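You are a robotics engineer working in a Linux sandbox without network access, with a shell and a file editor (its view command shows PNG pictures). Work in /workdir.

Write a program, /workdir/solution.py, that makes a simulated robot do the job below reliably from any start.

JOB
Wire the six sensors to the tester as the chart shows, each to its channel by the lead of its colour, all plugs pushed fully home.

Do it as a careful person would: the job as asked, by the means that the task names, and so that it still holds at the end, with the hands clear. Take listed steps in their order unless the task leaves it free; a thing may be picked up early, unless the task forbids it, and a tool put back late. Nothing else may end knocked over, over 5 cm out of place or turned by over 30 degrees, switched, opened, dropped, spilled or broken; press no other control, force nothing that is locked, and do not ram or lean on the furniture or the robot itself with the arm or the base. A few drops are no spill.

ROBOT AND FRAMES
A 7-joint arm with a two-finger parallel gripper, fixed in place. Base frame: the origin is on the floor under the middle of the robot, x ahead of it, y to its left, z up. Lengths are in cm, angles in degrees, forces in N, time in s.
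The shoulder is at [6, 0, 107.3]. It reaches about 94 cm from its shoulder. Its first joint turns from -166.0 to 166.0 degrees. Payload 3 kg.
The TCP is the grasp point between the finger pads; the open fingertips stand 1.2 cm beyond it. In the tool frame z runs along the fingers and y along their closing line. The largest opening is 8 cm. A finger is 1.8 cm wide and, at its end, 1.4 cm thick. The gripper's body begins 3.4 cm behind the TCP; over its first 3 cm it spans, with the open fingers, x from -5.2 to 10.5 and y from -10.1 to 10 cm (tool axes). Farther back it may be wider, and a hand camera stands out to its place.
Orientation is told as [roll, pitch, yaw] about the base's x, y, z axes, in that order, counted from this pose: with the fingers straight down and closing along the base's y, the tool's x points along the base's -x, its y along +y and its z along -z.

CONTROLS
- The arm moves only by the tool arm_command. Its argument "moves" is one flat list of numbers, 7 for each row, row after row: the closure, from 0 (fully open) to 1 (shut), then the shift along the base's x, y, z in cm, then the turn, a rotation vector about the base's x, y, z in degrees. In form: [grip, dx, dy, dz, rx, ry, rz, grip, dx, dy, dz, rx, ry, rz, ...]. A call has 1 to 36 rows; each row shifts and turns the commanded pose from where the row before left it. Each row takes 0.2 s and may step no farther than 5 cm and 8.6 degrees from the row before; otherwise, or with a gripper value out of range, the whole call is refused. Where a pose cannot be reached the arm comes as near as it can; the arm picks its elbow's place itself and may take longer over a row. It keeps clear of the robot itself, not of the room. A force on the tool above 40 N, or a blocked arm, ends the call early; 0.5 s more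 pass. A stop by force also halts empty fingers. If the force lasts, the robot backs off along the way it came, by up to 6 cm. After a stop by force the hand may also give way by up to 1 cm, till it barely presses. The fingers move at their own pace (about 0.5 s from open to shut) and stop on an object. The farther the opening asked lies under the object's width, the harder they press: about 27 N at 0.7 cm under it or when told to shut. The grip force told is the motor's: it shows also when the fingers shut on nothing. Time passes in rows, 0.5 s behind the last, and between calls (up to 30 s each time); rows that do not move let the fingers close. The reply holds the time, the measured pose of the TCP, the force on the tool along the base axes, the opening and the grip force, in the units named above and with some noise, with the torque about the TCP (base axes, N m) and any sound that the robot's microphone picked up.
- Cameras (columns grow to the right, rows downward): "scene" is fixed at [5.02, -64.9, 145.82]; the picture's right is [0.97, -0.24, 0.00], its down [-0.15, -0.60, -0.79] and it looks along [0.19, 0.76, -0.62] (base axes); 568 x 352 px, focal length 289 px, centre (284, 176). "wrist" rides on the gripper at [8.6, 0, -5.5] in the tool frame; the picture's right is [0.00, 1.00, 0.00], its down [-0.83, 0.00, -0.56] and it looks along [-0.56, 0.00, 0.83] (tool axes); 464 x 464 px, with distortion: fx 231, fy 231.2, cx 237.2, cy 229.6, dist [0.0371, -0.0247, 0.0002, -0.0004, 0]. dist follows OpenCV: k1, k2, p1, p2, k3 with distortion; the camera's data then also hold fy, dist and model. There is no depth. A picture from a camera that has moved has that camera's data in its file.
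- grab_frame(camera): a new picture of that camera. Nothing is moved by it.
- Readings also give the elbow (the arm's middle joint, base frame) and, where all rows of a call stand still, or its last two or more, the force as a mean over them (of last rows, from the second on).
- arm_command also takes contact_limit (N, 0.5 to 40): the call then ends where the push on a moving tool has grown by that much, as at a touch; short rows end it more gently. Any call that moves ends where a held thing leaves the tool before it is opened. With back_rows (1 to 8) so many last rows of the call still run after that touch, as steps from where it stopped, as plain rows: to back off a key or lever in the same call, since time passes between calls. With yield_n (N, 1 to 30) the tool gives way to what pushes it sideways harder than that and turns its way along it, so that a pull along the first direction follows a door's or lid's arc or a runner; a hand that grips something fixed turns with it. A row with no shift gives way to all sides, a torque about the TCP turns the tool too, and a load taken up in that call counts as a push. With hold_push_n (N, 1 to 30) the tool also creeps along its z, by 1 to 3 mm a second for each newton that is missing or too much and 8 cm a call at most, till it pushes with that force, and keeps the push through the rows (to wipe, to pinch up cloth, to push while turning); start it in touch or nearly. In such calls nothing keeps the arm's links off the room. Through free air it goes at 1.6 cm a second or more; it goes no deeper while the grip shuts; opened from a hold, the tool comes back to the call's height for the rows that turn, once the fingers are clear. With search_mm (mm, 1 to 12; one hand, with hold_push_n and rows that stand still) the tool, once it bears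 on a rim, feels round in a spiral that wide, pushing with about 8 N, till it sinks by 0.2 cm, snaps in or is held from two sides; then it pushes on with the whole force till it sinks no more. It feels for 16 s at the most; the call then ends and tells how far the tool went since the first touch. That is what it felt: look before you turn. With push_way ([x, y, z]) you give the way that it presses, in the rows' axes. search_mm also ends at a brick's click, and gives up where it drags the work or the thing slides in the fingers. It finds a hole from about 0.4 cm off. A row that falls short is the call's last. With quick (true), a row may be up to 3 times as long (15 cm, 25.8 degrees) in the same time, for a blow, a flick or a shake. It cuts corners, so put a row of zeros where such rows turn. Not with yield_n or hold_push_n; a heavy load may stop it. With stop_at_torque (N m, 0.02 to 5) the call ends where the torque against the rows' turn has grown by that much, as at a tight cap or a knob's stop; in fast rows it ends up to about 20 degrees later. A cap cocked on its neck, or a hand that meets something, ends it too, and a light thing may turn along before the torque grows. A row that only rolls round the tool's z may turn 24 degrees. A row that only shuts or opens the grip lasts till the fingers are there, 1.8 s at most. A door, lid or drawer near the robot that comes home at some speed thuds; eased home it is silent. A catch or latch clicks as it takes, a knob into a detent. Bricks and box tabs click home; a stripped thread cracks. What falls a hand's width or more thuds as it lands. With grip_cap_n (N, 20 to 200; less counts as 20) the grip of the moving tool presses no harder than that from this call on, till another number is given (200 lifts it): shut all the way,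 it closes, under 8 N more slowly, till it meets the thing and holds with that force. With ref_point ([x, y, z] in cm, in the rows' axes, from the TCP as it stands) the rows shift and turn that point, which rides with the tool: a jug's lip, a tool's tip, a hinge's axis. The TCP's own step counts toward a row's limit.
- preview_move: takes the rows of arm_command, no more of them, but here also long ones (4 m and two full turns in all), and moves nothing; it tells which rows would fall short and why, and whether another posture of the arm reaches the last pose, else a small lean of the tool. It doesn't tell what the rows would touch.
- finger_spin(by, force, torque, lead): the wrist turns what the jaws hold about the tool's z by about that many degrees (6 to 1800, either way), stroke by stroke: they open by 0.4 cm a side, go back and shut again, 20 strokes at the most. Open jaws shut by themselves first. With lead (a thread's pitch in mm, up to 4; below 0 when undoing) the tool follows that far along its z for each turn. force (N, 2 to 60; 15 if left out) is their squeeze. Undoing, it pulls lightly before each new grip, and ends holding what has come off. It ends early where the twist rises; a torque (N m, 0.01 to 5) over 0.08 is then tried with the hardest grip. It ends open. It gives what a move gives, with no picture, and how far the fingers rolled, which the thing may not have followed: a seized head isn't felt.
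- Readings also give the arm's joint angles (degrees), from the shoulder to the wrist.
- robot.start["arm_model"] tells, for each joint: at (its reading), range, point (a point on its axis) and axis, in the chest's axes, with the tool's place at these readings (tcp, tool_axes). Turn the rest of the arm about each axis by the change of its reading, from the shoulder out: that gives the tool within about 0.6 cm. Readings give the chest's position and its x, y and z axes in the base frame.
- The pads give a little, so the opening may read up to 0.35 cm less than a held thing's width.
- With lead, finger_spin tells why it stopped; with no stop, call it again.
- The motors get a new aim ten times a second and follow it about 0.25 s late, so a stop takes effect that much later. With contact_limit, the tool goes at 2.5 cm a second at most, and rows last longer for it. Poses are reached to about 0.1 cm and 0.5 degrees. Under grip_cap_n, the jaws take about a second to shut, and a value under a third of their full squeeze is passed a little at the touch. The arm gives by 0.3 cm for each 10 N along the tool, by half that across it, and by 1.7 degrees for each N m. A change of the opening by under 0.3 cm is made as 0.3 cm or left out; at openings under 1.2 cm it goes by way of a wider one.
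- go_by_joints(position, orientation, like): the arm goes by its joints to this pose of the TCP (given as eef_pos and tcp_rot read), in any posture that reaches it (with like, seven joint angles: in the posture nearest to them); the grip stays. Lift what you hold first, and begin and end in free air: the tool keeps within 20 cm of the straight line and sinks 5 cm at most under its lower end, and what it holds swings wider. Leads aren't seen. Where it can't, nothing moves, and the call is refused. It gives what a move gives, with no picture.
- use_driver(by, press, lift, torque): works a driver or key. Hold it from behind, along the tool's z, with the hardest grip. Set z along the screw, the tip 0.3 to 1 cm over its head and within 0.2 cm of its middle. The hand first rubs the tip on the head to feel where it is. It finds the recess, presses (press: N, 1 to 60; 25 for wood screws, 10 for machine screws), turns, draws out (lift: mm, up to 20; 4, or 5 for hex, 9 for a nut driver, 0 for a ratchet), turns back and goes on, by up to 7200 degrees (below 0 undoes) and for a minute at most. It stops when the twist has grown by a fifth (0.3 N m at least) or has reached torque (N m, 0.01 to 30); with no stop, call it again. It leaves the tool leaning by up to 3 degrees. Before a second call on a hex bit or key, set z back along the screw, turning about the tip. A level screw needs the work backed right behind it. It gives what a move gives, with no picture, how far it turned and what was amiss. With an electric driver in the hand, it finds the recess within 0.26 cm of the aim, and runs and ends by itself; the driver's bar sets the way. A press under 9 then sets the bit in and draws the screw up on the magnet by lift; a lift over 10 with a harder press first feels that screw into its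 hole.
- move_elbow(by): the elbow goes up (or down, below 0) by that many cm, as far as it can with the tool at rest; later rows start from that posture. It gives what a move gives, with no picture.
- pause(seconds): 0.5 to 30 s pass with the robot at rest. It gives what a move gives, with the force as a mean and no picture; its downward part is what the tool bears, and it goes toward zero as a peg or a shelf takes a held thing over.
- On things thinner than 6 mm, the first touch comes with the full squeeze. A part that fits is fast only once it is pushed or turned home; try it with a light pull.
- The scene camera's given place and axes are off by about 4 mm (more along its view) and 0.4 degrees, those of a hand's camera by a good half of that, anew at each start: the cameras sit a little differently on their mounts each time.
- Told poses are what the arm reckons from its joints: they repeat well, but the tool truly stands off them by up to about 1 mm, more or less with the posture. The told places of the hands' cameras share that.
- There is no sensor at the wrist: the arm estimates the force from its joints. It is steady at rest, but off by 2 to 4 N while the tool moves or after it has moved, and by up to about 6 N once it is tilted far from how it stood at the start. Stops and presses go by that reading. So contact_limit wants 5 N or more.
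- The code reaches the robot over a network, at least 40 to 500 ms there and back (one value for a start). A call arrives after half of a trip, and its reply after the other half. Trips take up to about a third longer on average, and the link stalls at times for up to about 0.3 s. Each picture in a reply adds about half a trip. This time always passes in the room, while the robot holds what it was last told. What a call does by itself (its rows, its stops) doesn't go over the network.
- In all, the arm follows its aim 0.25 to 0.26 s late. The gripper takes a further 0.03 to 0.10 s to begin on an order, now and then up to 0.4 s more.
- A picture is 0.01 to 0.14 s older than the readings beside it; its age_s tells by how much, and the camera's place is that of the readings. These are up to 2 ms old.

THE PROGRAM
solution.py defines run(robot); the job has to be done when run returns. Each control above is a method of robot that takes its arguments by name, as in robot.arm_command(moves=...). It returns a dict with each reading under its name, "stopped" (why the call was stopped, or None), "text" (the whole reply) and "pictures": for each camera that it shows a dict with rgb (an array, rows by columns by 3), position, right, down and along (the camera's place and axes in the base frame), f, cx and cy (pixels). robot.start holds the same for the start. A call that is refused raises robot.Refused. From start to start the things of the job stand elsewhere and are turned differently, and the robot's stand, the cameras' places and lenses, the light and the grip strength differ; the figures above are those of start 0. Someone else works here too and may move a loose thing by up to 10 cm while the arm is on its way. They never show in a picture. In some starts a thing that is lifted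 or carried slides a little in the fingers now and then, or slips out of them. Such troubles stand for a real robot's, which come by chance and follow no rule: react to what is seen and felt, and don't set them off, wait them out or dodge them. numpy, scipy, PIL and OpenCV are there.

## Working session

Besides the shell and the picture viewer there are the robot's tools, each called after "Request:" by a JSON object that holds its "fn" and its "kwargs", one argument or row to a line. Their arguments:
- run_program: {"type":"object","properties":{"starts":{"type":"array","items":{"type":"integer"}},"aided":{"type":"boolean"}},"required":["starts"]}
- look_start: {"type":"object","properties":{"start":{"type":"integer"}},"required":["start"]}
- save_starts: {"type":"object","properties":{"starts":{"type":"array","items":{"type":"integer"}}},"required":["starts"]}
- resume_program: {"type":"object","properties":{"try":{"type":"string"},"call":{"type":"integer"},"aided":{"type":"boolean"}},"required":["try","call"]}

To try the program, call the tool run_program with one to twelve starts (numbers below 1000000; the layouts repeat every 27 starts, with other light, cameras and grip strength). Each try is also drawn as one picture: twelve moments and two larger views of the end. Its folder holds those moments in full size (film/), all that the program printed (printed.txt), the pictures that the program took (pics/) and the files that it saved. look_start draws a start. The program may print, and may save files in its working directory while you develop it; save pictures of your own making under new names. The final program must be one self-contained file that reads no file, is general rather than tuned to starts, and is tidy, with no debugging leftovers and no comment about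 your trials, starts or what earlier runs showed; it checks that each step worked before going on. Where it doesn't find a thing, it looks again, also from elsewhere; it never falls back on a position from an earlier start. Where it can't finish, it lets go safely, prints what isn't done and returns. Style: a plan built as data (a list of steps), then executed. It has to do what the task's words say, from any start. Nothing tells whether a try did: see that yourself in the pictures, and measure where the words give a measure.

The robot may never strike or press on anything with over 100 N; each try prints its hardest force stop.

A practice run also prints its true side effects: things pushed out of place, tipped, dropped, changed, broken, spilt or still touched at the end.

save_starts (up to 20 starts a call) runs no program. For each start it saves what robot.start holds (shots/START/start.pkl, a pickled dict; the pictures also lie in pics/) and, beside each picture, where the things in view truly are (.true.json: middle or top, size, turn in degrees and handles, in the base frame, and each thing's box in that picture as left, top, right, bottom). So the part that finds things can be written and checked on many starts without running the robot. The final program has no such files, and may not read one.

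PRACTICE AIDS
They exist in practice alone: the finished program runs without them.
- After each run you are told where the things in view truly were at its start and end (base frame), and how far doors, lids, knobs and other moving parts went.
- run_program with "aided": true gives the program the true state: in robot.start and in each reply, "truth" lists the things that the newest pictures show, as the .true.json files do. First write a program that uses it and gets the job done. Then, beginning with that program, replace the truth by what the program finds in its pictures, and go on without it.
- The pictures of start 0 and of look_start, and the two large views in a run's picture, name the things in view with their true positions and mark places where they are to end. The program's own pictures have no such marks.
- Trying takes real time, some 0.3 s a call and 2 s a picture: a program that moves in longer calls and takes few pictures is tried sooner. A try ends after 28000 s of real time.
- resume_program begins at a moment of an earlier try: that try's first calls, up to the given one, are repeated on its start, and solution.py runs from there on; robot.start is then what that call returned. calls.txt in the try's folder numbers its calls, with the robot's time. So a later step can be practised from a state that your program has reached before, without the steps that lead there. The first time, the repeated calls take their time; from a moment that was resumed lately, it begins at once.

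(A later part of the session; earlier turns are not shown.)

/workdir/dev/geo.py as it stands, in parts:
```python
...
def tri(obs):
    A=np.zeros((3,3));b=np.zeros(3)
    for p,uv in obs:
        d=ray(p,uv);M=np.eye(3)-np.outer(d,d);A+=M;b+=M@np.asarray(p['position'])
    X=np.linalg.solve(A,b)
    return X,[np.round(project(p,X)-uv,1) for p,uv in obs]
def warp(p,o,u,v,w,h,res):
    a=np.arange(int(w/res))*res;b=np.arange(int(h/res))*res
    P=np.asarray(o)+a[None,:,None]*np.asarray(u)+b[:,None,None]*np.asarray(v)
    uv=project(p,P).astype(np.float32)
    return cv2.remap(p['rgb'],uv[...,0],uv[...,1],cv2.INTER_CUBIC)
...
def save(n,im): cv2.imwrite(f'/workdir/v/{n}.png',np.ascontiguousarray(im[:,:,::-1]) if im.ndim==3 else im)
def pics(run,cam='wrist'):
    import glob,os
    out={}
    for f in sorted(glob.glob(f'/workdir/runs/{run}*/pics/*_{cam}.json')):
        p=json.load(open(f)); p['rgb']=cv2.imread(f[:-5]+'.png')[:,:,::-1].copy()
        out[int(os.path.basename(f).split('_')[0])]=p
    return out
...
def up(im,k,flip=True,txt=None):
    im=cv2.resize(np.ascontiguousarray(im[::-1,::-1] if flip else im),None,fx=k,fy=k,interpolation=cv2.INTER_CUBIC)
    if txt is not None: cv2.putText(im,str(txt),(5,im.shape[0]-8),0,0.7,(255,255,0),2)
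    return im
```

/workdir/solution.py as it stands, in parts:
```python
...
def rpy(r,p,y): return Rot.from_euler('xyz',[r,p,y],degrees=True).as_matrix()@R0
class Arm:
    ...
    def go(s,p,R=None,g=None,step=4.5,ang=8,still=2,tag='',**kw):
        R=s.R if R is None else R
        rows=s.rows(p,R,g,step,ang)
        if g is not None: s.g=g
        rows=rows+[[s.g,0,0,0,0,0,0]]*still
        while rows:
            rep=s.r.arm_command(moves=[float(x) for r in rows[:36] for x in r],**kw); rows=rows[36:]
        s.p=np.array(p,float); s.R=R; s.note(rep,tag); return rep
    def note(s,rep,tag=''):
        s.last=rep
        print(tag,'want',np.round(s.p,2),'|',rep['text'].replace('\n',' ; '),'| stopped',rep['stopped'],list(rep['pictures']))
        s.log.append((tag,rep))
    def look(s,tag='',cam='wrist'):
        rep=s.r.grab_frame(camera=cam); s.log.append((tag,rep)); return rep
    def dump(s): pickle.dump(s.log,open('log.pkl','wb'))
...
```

View /workdir/v/a.png

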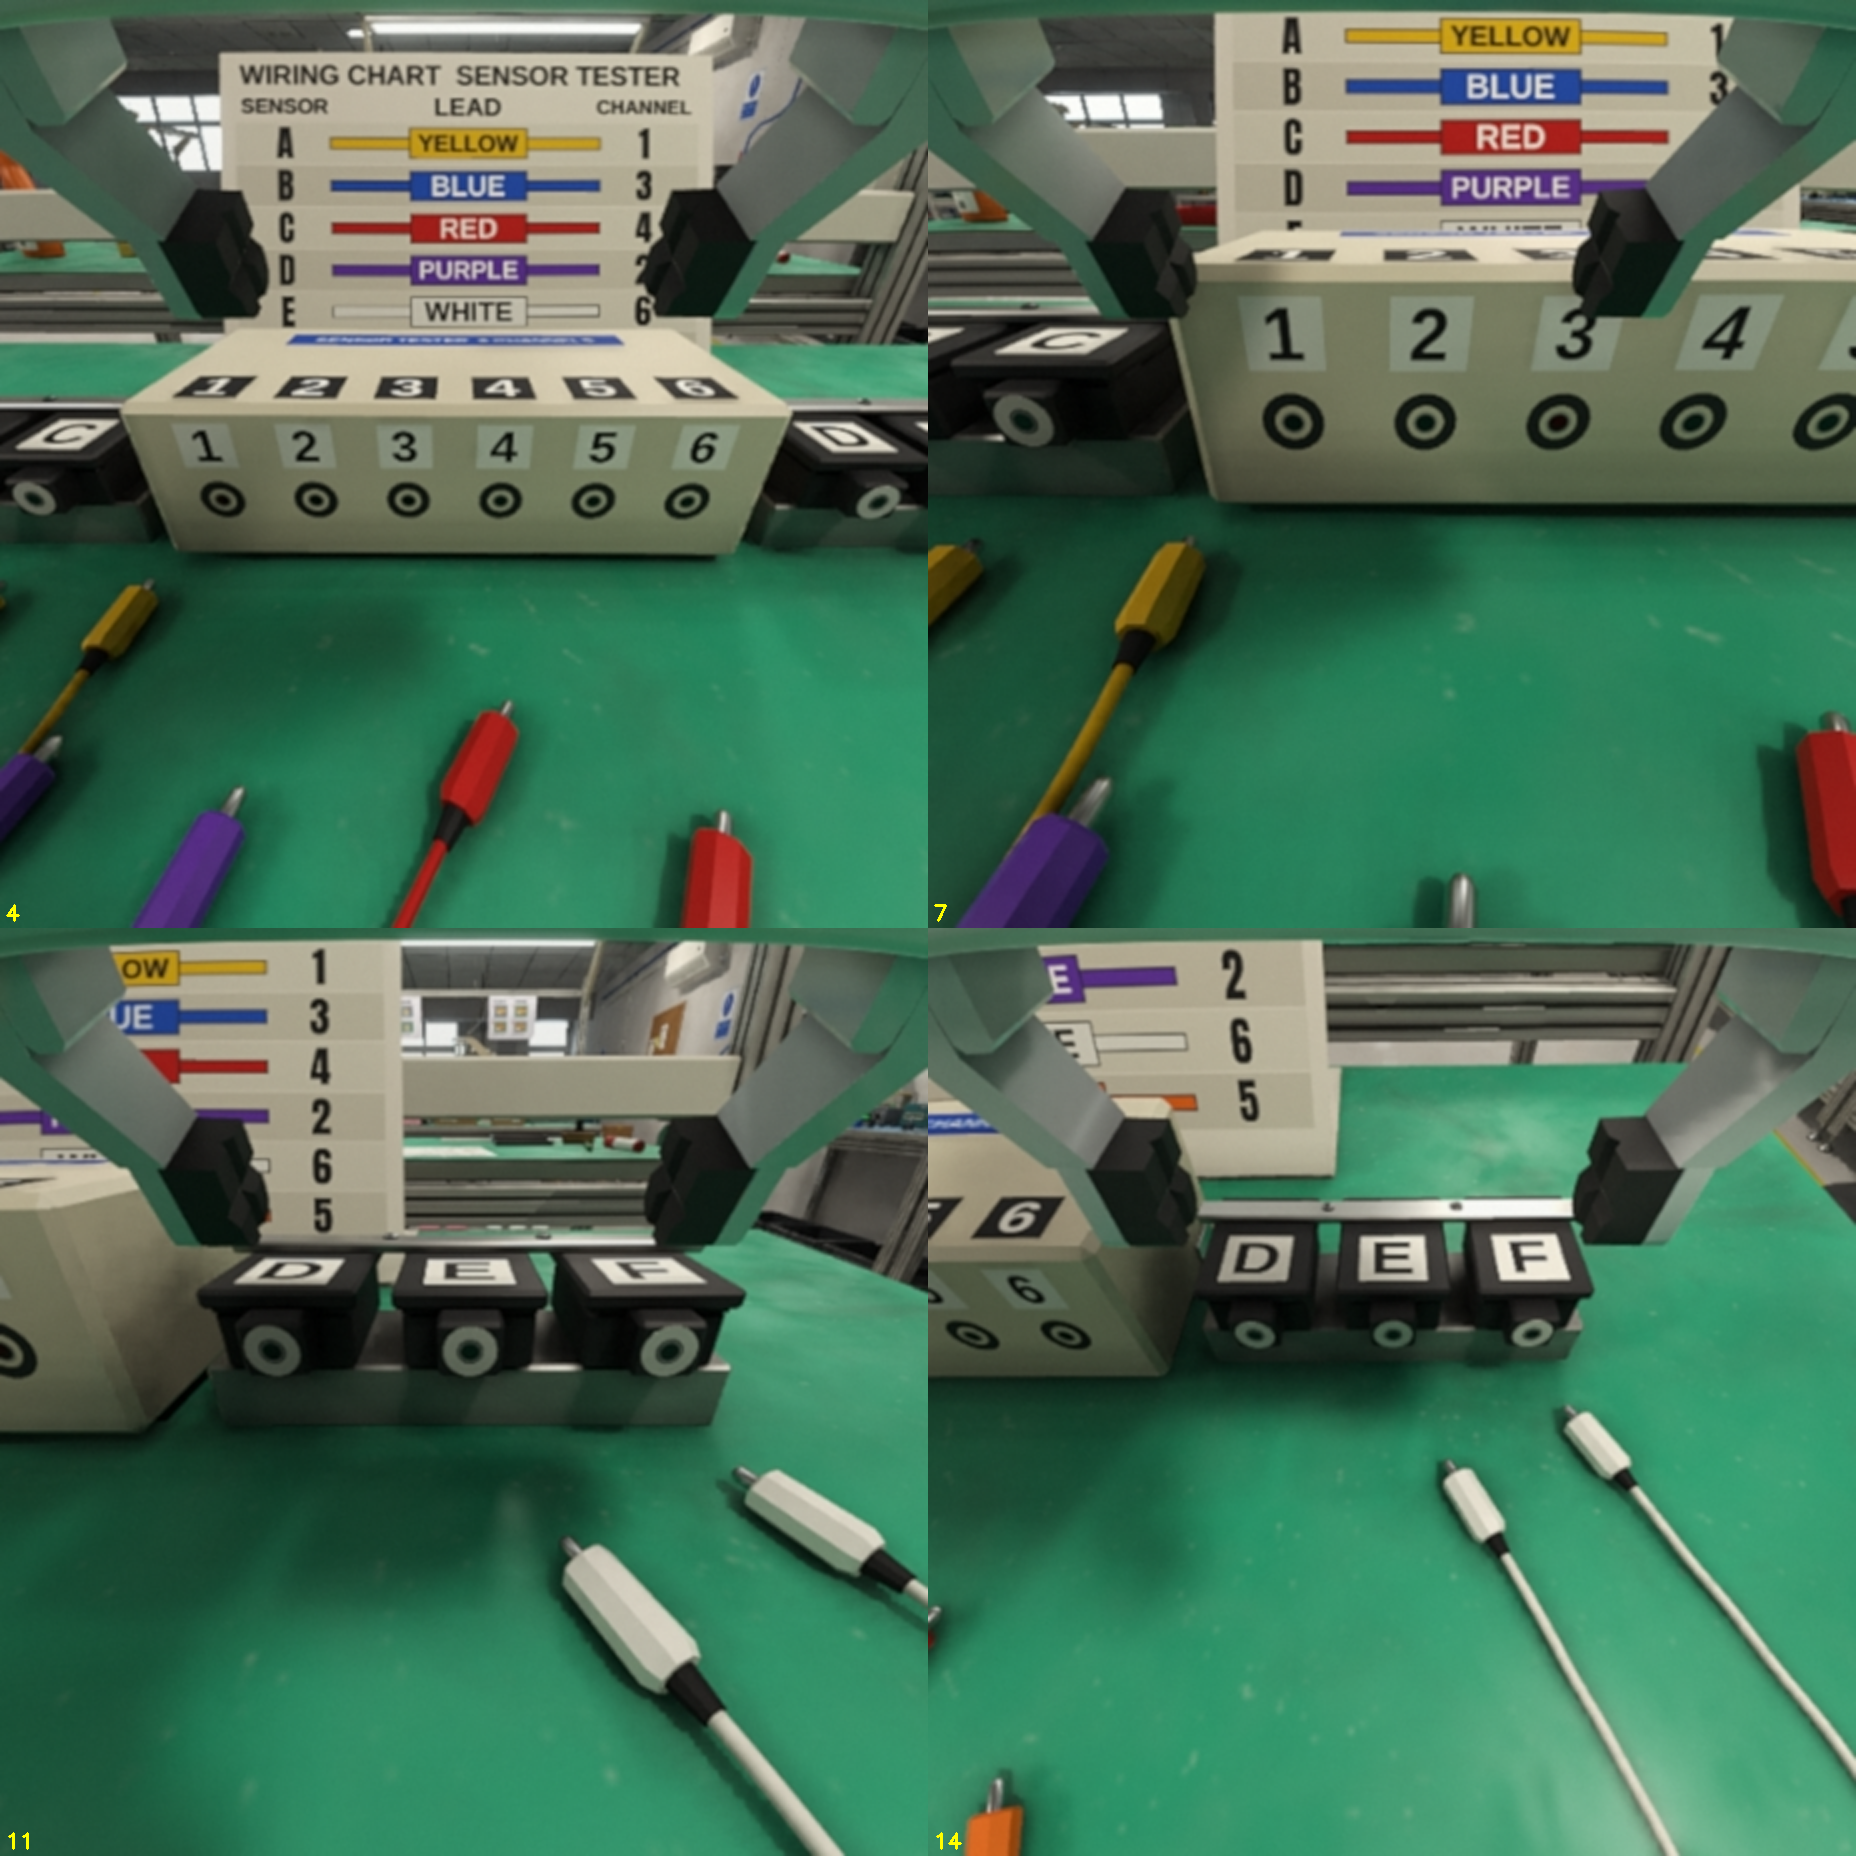

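View /workdir/v/b.png

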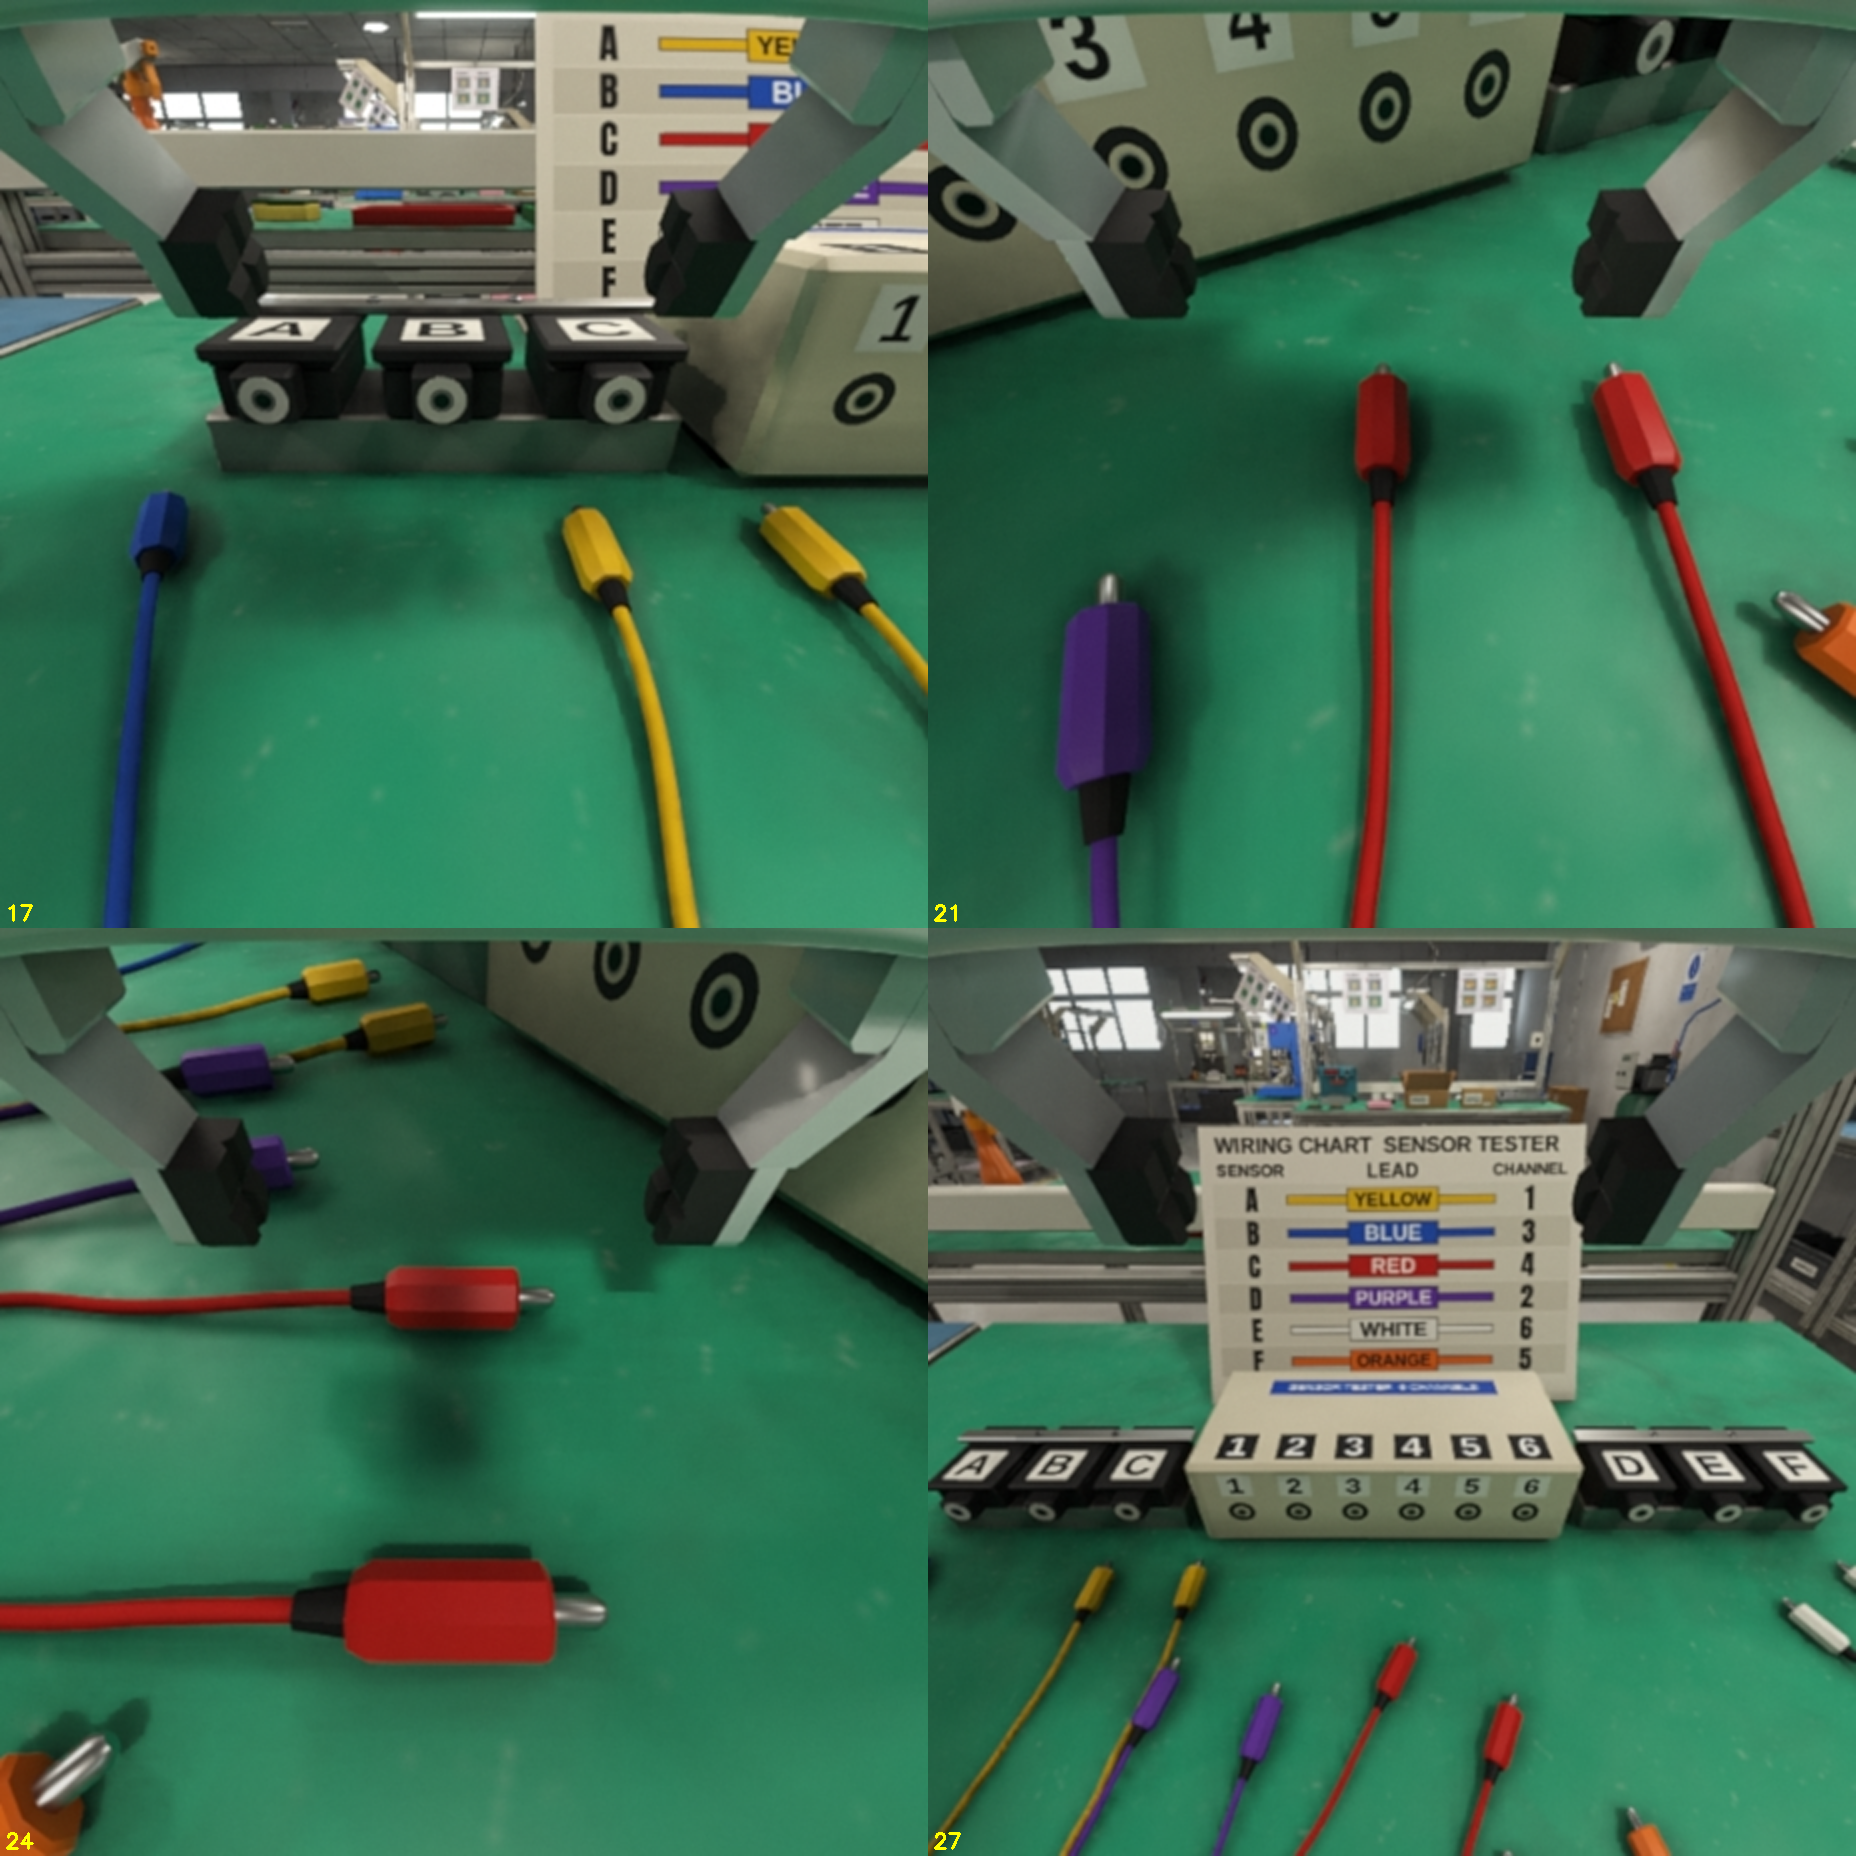

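```bash
cd /workdir/dev; python3 -c "
from geo import *
P=pics('004')
def U(x,y): # from 2x flipped sheet coords
    x%=928;y%=928
    return np.array([463-((x+.5)/2-.5),463-((y+.5)/2-.5)])
obs={'1':[(4,222,499),(7,1293,421),(17,864,398),(27,1242,1511)],
'2':[(4,315,499),(7,1424,421),(27,1298,1511),(21,968,203)],
'3':[(4,408,500),(7,1558,422),(27,1355,1511),(21,1130,165)],
'4':[(4,500,500),(7,1692,422),(27,1411,1511),(21,1268,133)],
'5':[(4,593,500),(27,1468,1512),(21,1385,106),(14,972,1334)],
'6':[(4,686,500),(27,1525,1512),(21,1487,84),(14,1066,1334)],
'A':[(17,263,399),(27,957,1511)],'B':[(17,441,400),(27,1042,1511)],'C':[(17,620,400),(27,1127,1511),(7,1023,420),(4,34,497)],
'D':[(11,272,1350),(14,1255,1334),(27,1640,1513),(4,879,501)],'E':[(11,470,1351),(14,1393,1333),(27,1728,1513)],'F':[(11,670,1350),(14,1531,1332),(27,1815,1513)]}
for k,o in obs.items():
    X,r=tri([(P[a],U(x,y)) for a,x,y in o]); print(k,X.round(2),r)
for n,o in dict(tl=[(4,220,53),(27,1198,1126)],tr=[(4,712,57),(27,1585,1125)],t_fl=[(4,122,410),(27,1187,1468)],t_fr=[(4,792,411),(27,1583,1468)],Y=[(4,469,143),(27,1393,1198),(7,1510,36)],W=[(4,469,312),(27,1393,1329)],d1=[(4,643,144),(27,1529,1198),(11,318,967)],d6=[(4,642,311),(27,1526,1328),(11,321,1166),(14,1241,1041)],d5=[(27,1525,1359),(11,323,1216),(14,1248,1101)],A=[(4,286,143),(27,1252,1199),(17,608,43)],F=[(27,1258,1360),(17,609,283)],top1=[(4,215,387),(27,1237,1446)],top6=[(4,697,388),(27,1530,1447)],labE=[(11,468,1272),(14,1393,1257)]).items():
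    X,r=tri([(P[a],U(x,y)) for a,x,y in o]); print(n,X.round(2),r)
a=up(P[21]['rgb'][290:390,80:400],5); b=up(P[29]['rgb'][280:464,77:397],5)
c=warp(P[24],[61.0,11.0,74.7]+np.array([np.cos(np.radians(-29)),np.sin(np.radians(-29)),0])*-4+np.array([-np.sin(np.radians(-29)),np.cos(np.radians(-29)),0])*1.5,[np.cos(np.radians(-29)),np.sin(np.radians(-29)),0],[np.sin(np.radians(-29)),-np.cos(np.radians(-29)),0],8,3,0.005)
for i in range(0,1600,100): cv2.line(c,(i,0),(i,30 if i%200 else 600),(255,255,255),1)
save('a',np.vstack([a,b,c]))
S=pics('004','scene')
save('b',np.hstack([up(S[k]['rgb'][60:260,300:520],3,False) for k in (12,22,25)]))
"
```

```text
1 [74.03 28.72 78.63] [array([-0.3,  0.4]), array([-0.5,  0.2]), array([ 0.3, -0. ]), array([ 0.3, -0.4])]
2 [73.95 24.37 78.75] [array([0.6, 0.8]), array([-0.2,  1.2]), array([ 0.5, -0.2]), array([-4., -2.])]
3 [73.99 19.95 78.71] [array([0.5, 1. ]), array([0.1, 1.4]), array([ 0.6, -0.2]), array([-3.9, -2.6])]
4 [74.03 15.57 78.71] [array([0.5, 1. ]), array([0. , 1.7]), array([ 0.4, -0.1]), array([-2.7, -3. ])]
5 [74.15 11.13 78.73] [array([0.5, 1.7]), array([0.5, 1. ]), array([-1.9, -2. ]), array([-0.2, -1.7])]
6 [74.17  6.72 78.71] [array([0.3, 1.5]), array([0.5, 0.8]), array([-1.2, -1.5]), array([-0.2, -1.5])]
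A [74.2  50.9  78.56] [array([ 0., -0.]), array([0., 0.])]
B [74.22 44.25 78.54] [array([0.2, 0.2]), array([-0.1, -0.1])]
C [74.05 37.62 78.64] [array([0.3, 0.7]), array([ 0.3, -0.4]), array([-1.2,  0.3]), array([ 0. , -0.2])]
D [74.11 -2.18 78.67] [array([-0.5,  1. ]), array([ 0. , -2.2]), array([-0.3,  0.4]), array([1.2, 0.8])]
E [74.23 -8.8  78.63] [array([-0.3,  1.4]), array([-0.3, -1.8]), array([0.6, 0.6])]
F [ 74.22 -15.44  78.65] [array([0.6, 1.3]), array([-0.9, -1.8]), array([0.7, 0.6])]
tl [108.2   37.8  101.08] [array([-0.2,  0. ]), array([ 0.2, -0. ])]
tr [108.83  -4.38 100.97] [array([0.4, 0.1]), array([-0.3, -0.1])]
t_fl [74.34 31.99 83.04] [array([-0.5,  0.2]), array([ 0.3, -0.2])]
t_fr [74.47  3.17 83.01] [array([-0.1, -0. ]), array([0., 0.])]
Y [104.83  16.56  94.58] [array([0.2, 0.2]), array([-0.1, -0. ]), array([-0.1, -0.3])]
W [97.76 16.48 82.07] [array([0.3, 0. ]), array([-0.2, -0. ])]
d1 [104.7    1.58  94.48] [array([-0.1,  0.3]), array([ 0.1, -0.2]), array([-0.1, -0. ])]
d6 [97.65  1.41 82.26] [array([-0.2,  0.7]), array([0.2, 0.2]), array([-0.3,  0.4]), array([-0.1, -1.8])]
d5 [95.97  1.36 79.21] [array([0.2, 0.4]), array([0. , 0.9]), array([-0.4, -1.7])]
A [104.36  32.16  94.53] [array([-0.1,  0.4]), array([-0. , -0.2]), array([ 0.2, -0.1])]
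F [95.44 31.98 79.22] [array([-0.2, -0.3]), array([0.3, 0.5])]
top1 [76.41 28.86 83.31] [array([-0.5,  0.2]), array([ 0.3, -0.1])]
top6 [76.27  6.55 83.38] [array([0.4, 0.2]), array([-0.2, -0.1])]
labE [78.23 -8.8  80.06] [array([-0.1, -0. ]), array([ 0.1, -0. ])]
```

View /workdir/v/a.png

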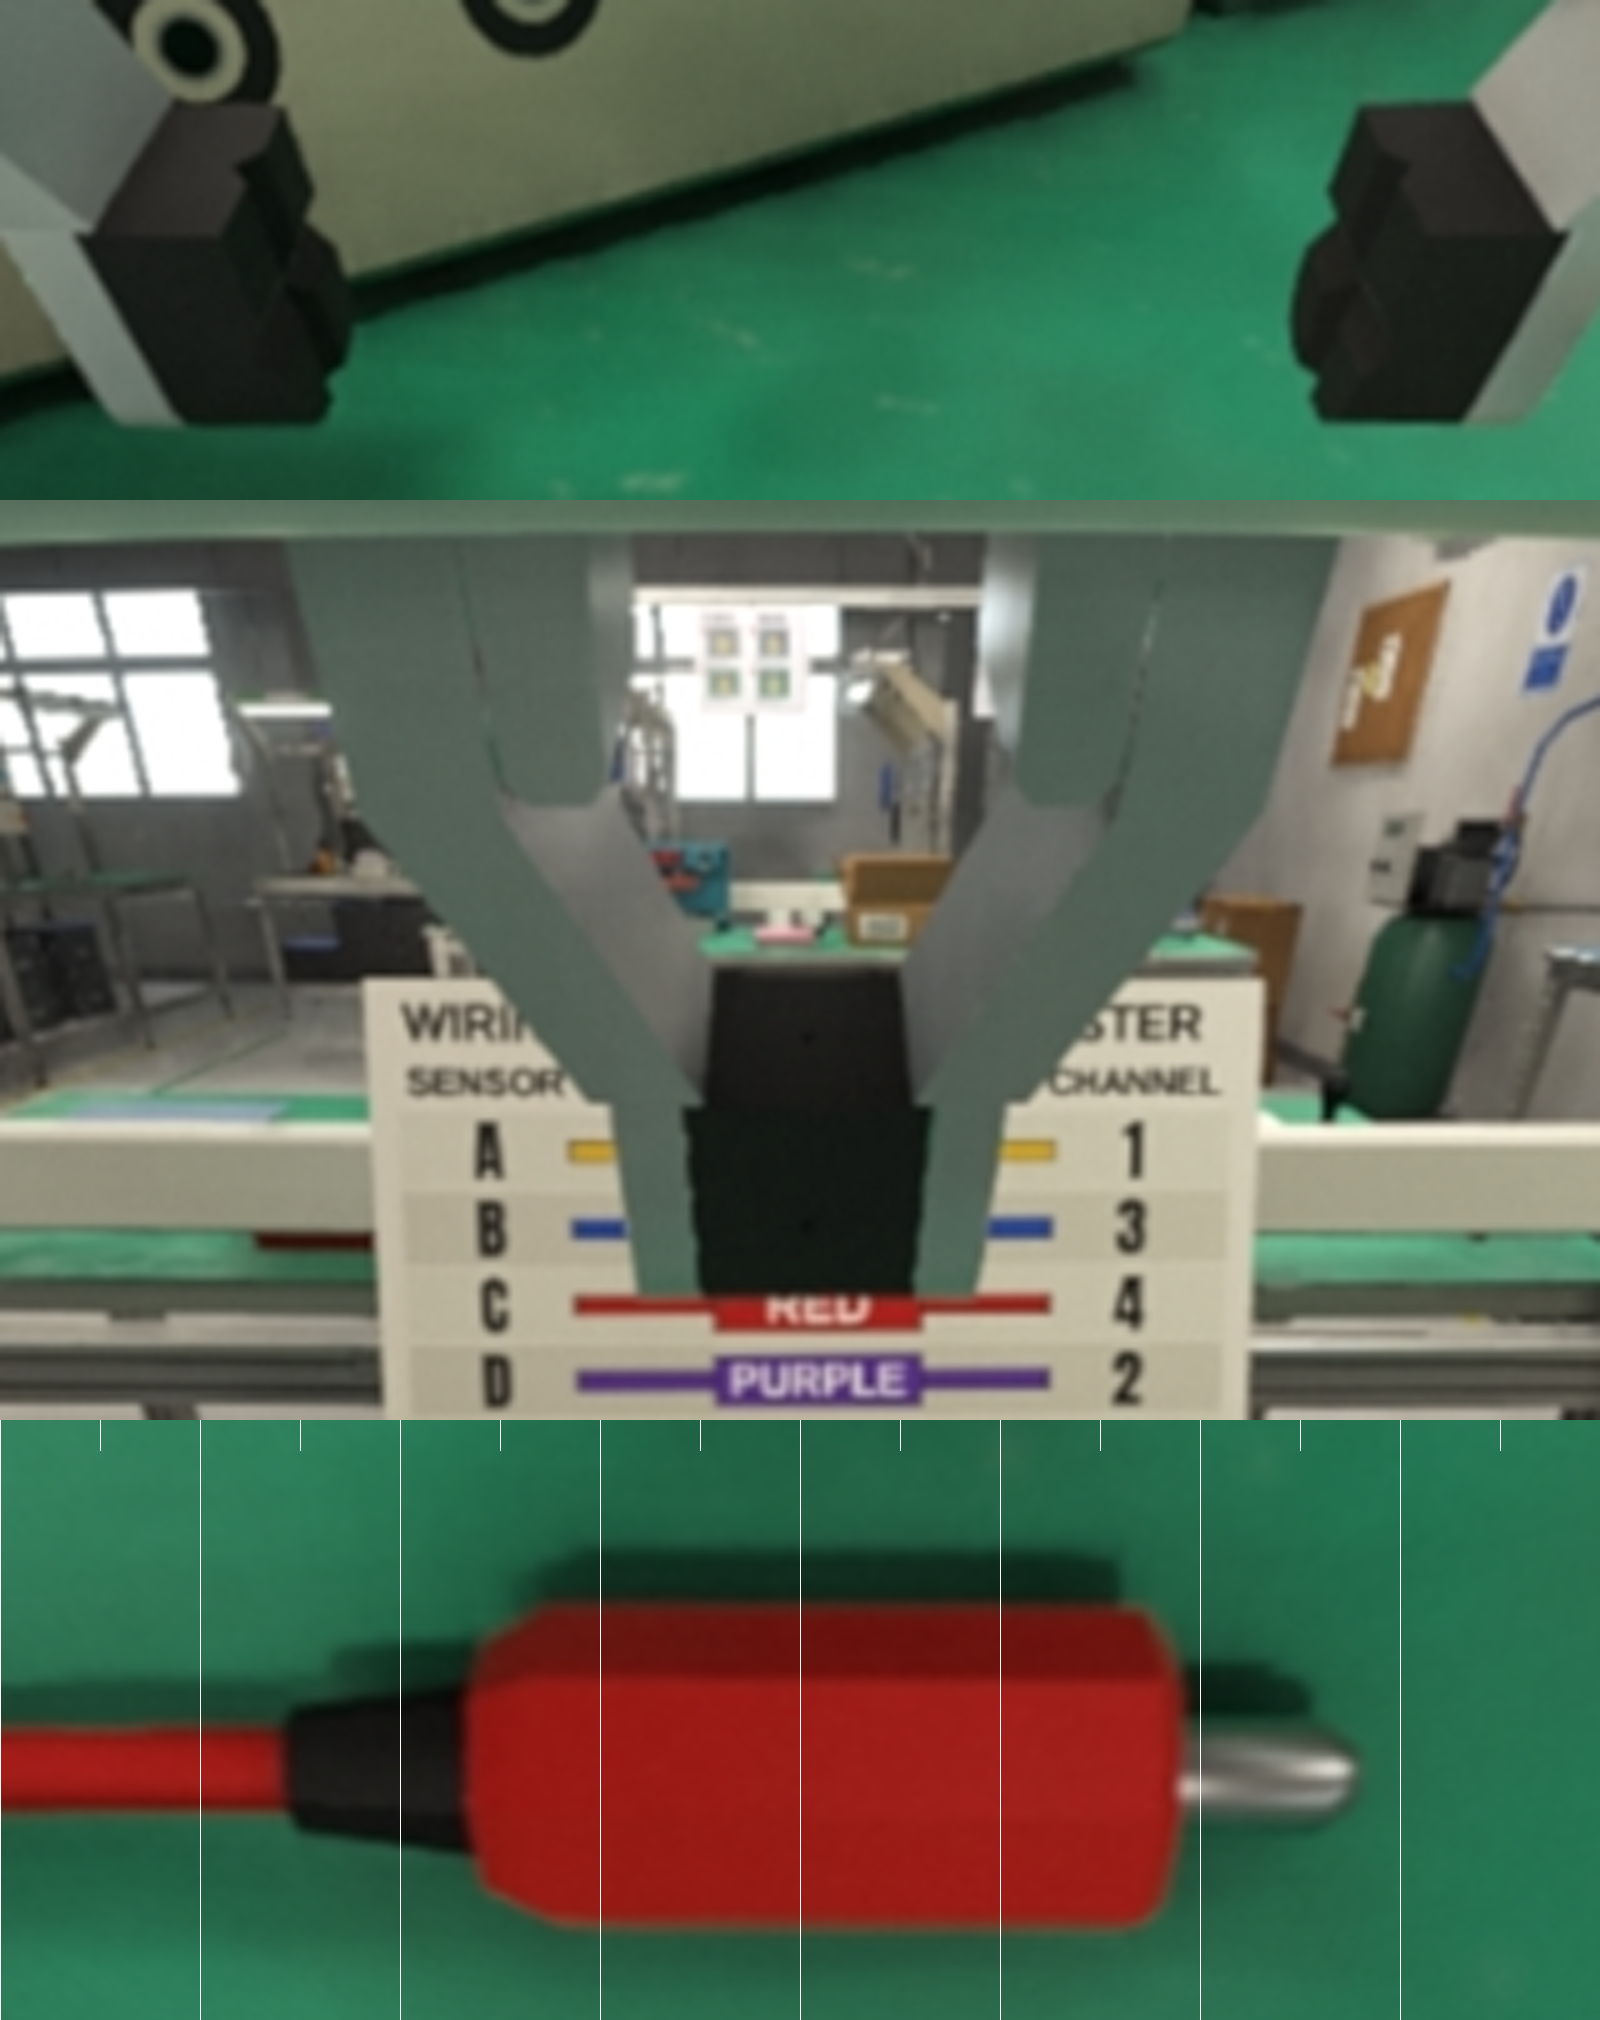

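View /workdir/v/b.png

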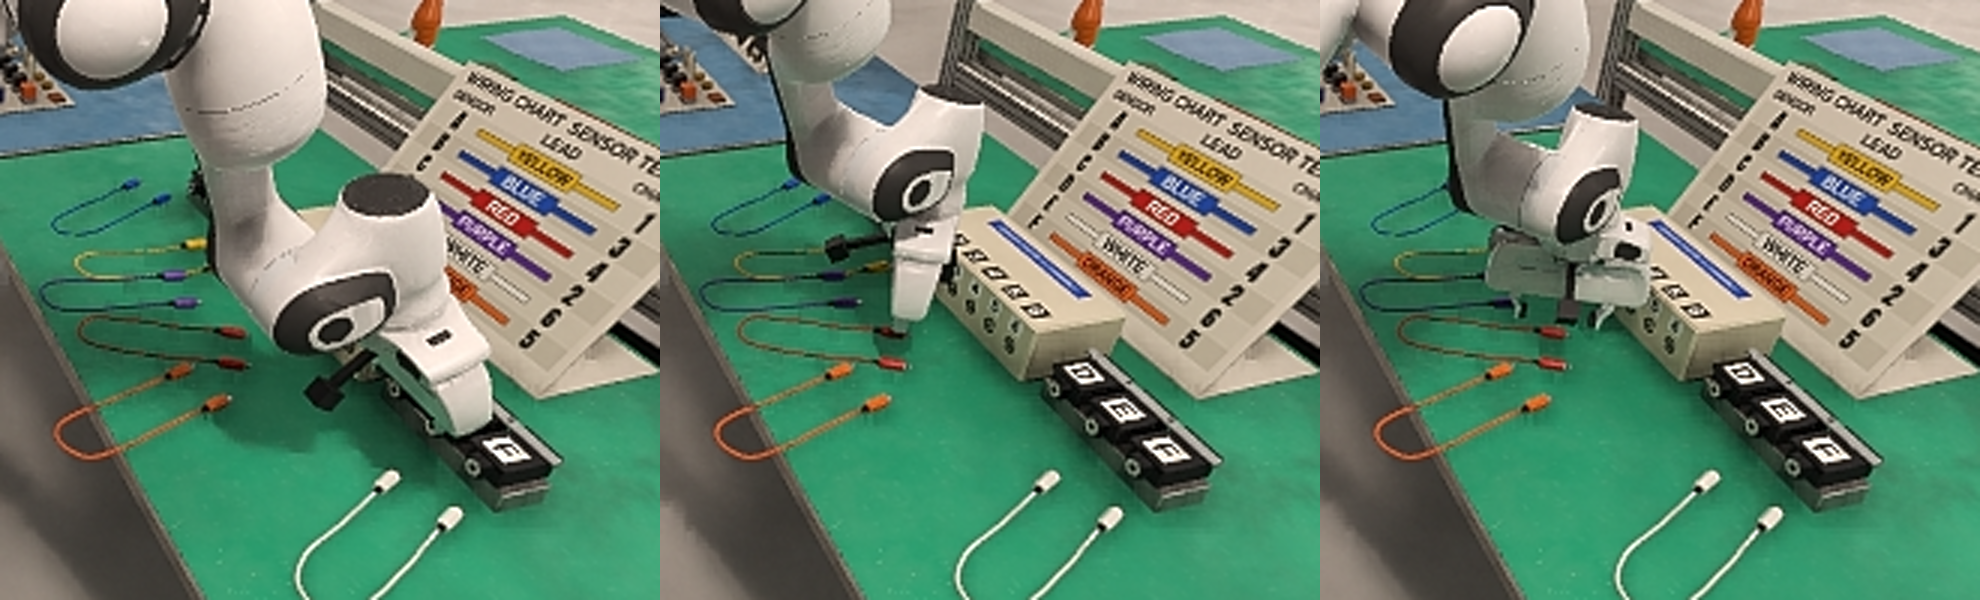

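```bash
cd /workdir/dev; python3 -c "
from geo import *
P=pics('004')
def grid(im,res,u0,v0,du,dv,st=2):
    for i in range(0,im.shape[1],int(st/res)): cv2.line(im,(i,0),(i,12),(255,0,0),1); cv2.putText(im,'%g'%(u0+du*i*res),(i,24),0,0.35,(255,0,0),1)
    for i in range(0,im.shape[0],int(st/res)): cv2.line(im,(0,i),(12,i),(255,0,0),1); cv2.putText(im,'%g'%(v0+dv*i*res),(14,i+4),0,0.35,(255,0,0),1)
    return im
a=grid(warp(P[2],[74.1+16,17.72+40,83.3],[0,-1,0],[-1,0,0],80,20,0.05),0.05,40,16,-1,-1)
b=grid(warp(P[27],[74.1+12,17.72+40,80.06],[0,-1,0],[-1,0,0],80,16,0.05),0.05,40,12,-1,-1)
c=grid(warp(P[4],[74.1,17.72+40,84],[0,-1,0],[0,0,-1],80,12,0.05),0.05,40,10,-1,-1)
d=grid(warp(P[17],[74.1,17.72+40,84],[0,-1,0],[0,0,-1],40,12,0.05),0.05,40,10,-1,-1)
e=grid(warp(P[19],[74.1+10,17.72+40,80.06],[0,-1,0],[-1,0,0],40,12,0.05),0.05,40,10,-1,-1)
save('a',np.vstack([a,b,c,np.hstack([d,e])]))
"
```

```text
(no output)
```

View /workdir/v/a.png

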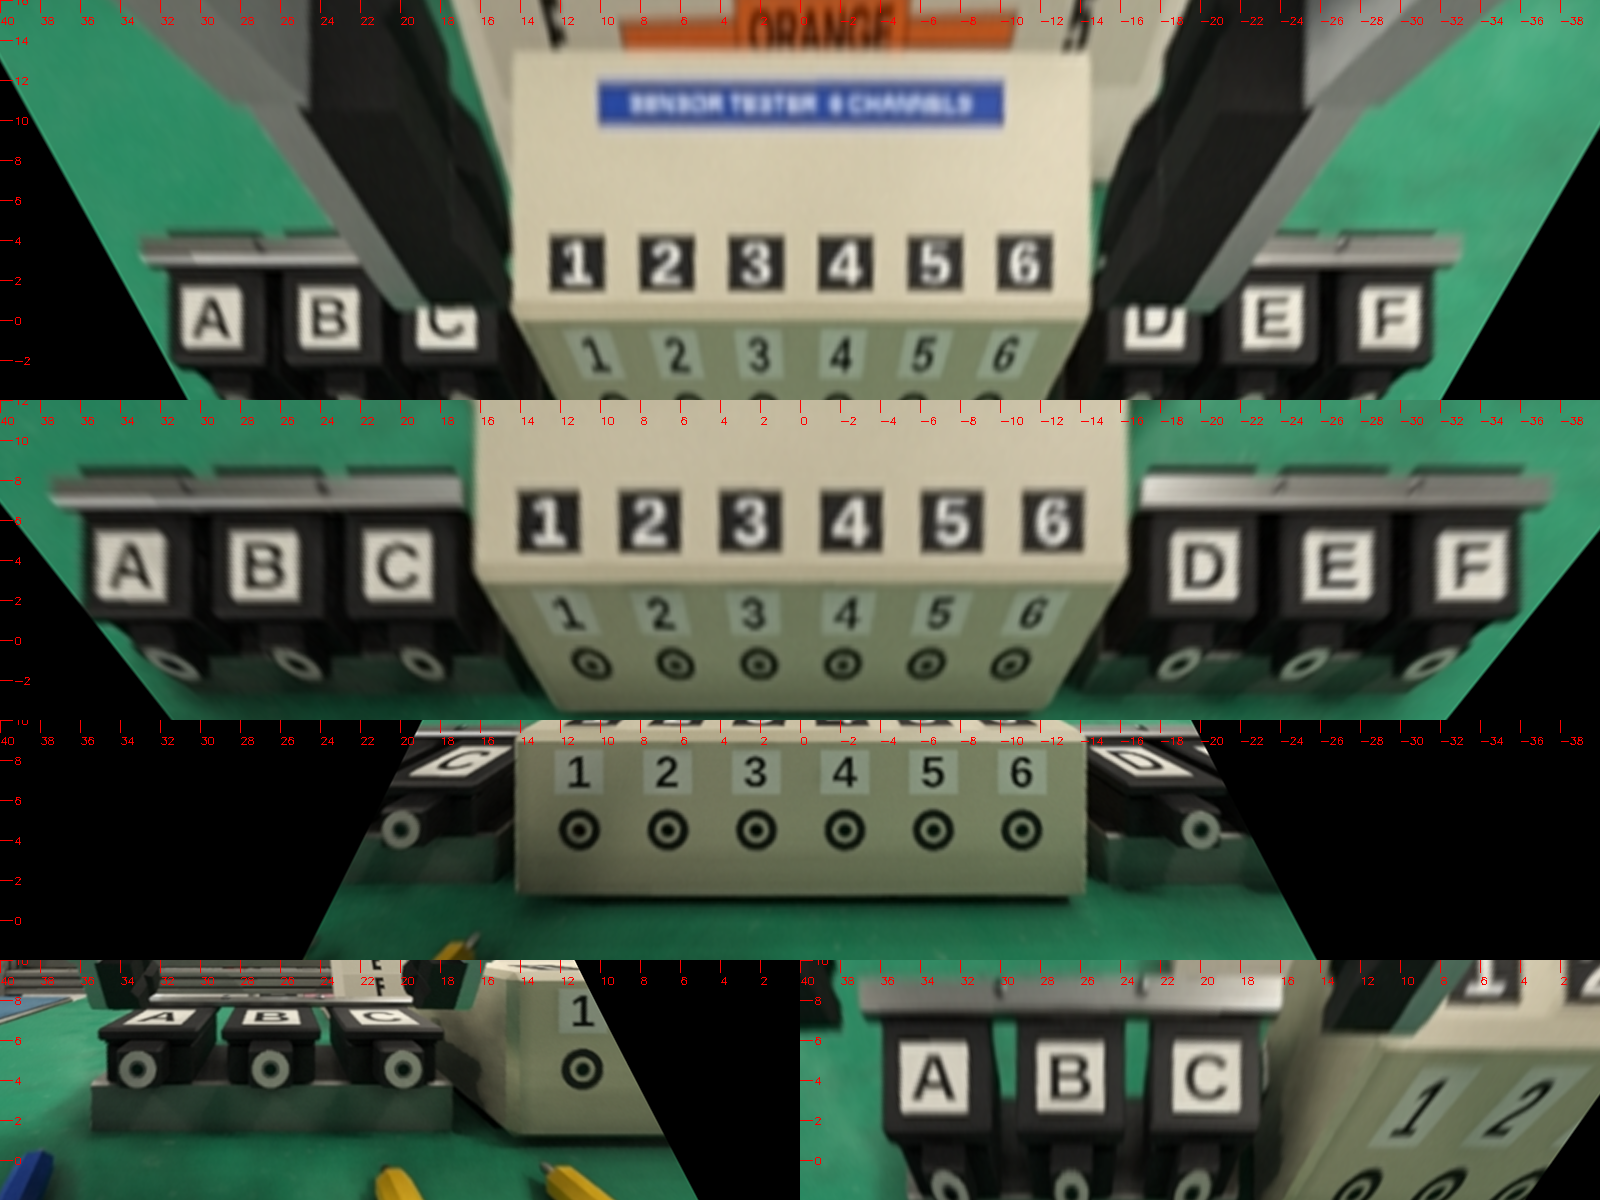

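```bash
cd /workdir; python3 - <<'EOF'
s=open('dev/lib0.py').read()
s=s.replace("""print(tag,'want',np.round(s.p,2),'|',rep['text'].replace('\\n',' ; '),'| stopped',rep['stopped'],list(rep['pictures']))""",
"""print(tag,'want',np.round(s.p,2),'|',' ; '.join(l for l in rep['text'].split('\\n') if not l.startswith(('chest','elbow','joint','ft_t'))),'| stopped',rep['stopped'])""")
s+='''
def plugs(rep,col): return [(t['centre'],t['yaw'],t['tilt']) for t in rep.get('truth',[]) if t['name']==col+' plug']
def gcl(gap): return 1-gap/8
'''
open('dev/lib0.py','w').write(s)
EOF
cat dev/lib0.py > solution.py; cat >> solution.py <<'EOF'
def pick(a,c,yaw,th,col):
    d=np.array([np.cos(np.radians(yaw)),np.sin(np.radians(yaw)),0]); R=rpy(0,-th,yaw)
    p=np.array(c)-0.3*d; p[2]=74+1.2*np.cos(np.radians(th))+0.9*np.sin(np.radians(th))+0.1
    a.go(p+[0,0,6],R,g=gcl(3.0),tag='above'); a.look('above')
    a.go(p+[0,0,1],tag='near'); 
    a.go(p,tag='down',contact_limit=8); a.look('down')
    a.go(p,g=1,tag='close',still=3); print(plugs(a.look('closed'),col))
    a.go(p+[0,0,6],tag='lift'); print(plugs(a.look('lifted'),col))
    return p[2]-74.7
def insert(a,s,h,th,col,search):
    R=rpy(0,-th,0); s=np.array(s)+[0,0,h]
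    a.go(s+[-8,0,3],R,tag='pre0'); a.look('pre0')
    a.go(s+[-3.6,0,0],R,tag='pre'); print(plugs(a.look('pre'),col)); a.look('pre','scene')
    if search:
        a.go(s+[-3.0,0,0],R,tag='pre2')
        r=a.r.arm_command(moves=[1,0,0,0,0,0,0]*5,hold_push_n=25,search_mm=5,push_way=[1,0,0]); a.note(r,'search')
        a.p=np.array(r['eef_pos'])
    else:
        for k in range(10):
            r=a.go(s+[-3.2+0.2*k,0,0],R,tag='in',still=2)
            if r['wrist_force'][0]<-27 or r['stopped']: break
    print(plugs(a.look('in'),col))
    a.go(a.p+[-0.3,0,0],tag='relax')
    a.go(a.p,g=gcl(3.0),tag='open'); print(plugs(a.look('open'),col))
    a.go(a.p+[-1,0,6],tag='up'); print(plugs(a.look('up'),col))
def run(robot):
    a=Arm(robot)
    try:
        a.go([55,18,95],rpy(0,0,0),tag='m0')
        h=pick(a,[64.5,17.1,74.7],-29,20,'red')
        insert(a,[74.1,37.62,78.65],h,20,'red',False)
        a.go([55,18,95],rpy(0,0,0),tag='m0'); pl=plugs(a.look('view'),'red'); print(pl)
        c,y,t=min(pl,key=lambda q:q[0][2])
        h=pick(a,c,y+90,20,'red')
        insert(a,[74.1,15.52,78.65],h,20,'red',True)
        a.go([62,25,92],rpy(0,0,0),tag='m0'); pl=plugs(a.look('view'),'red'); print(pl)
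    finally:
        a.dump()
EOF
```

```text
(no output)
```

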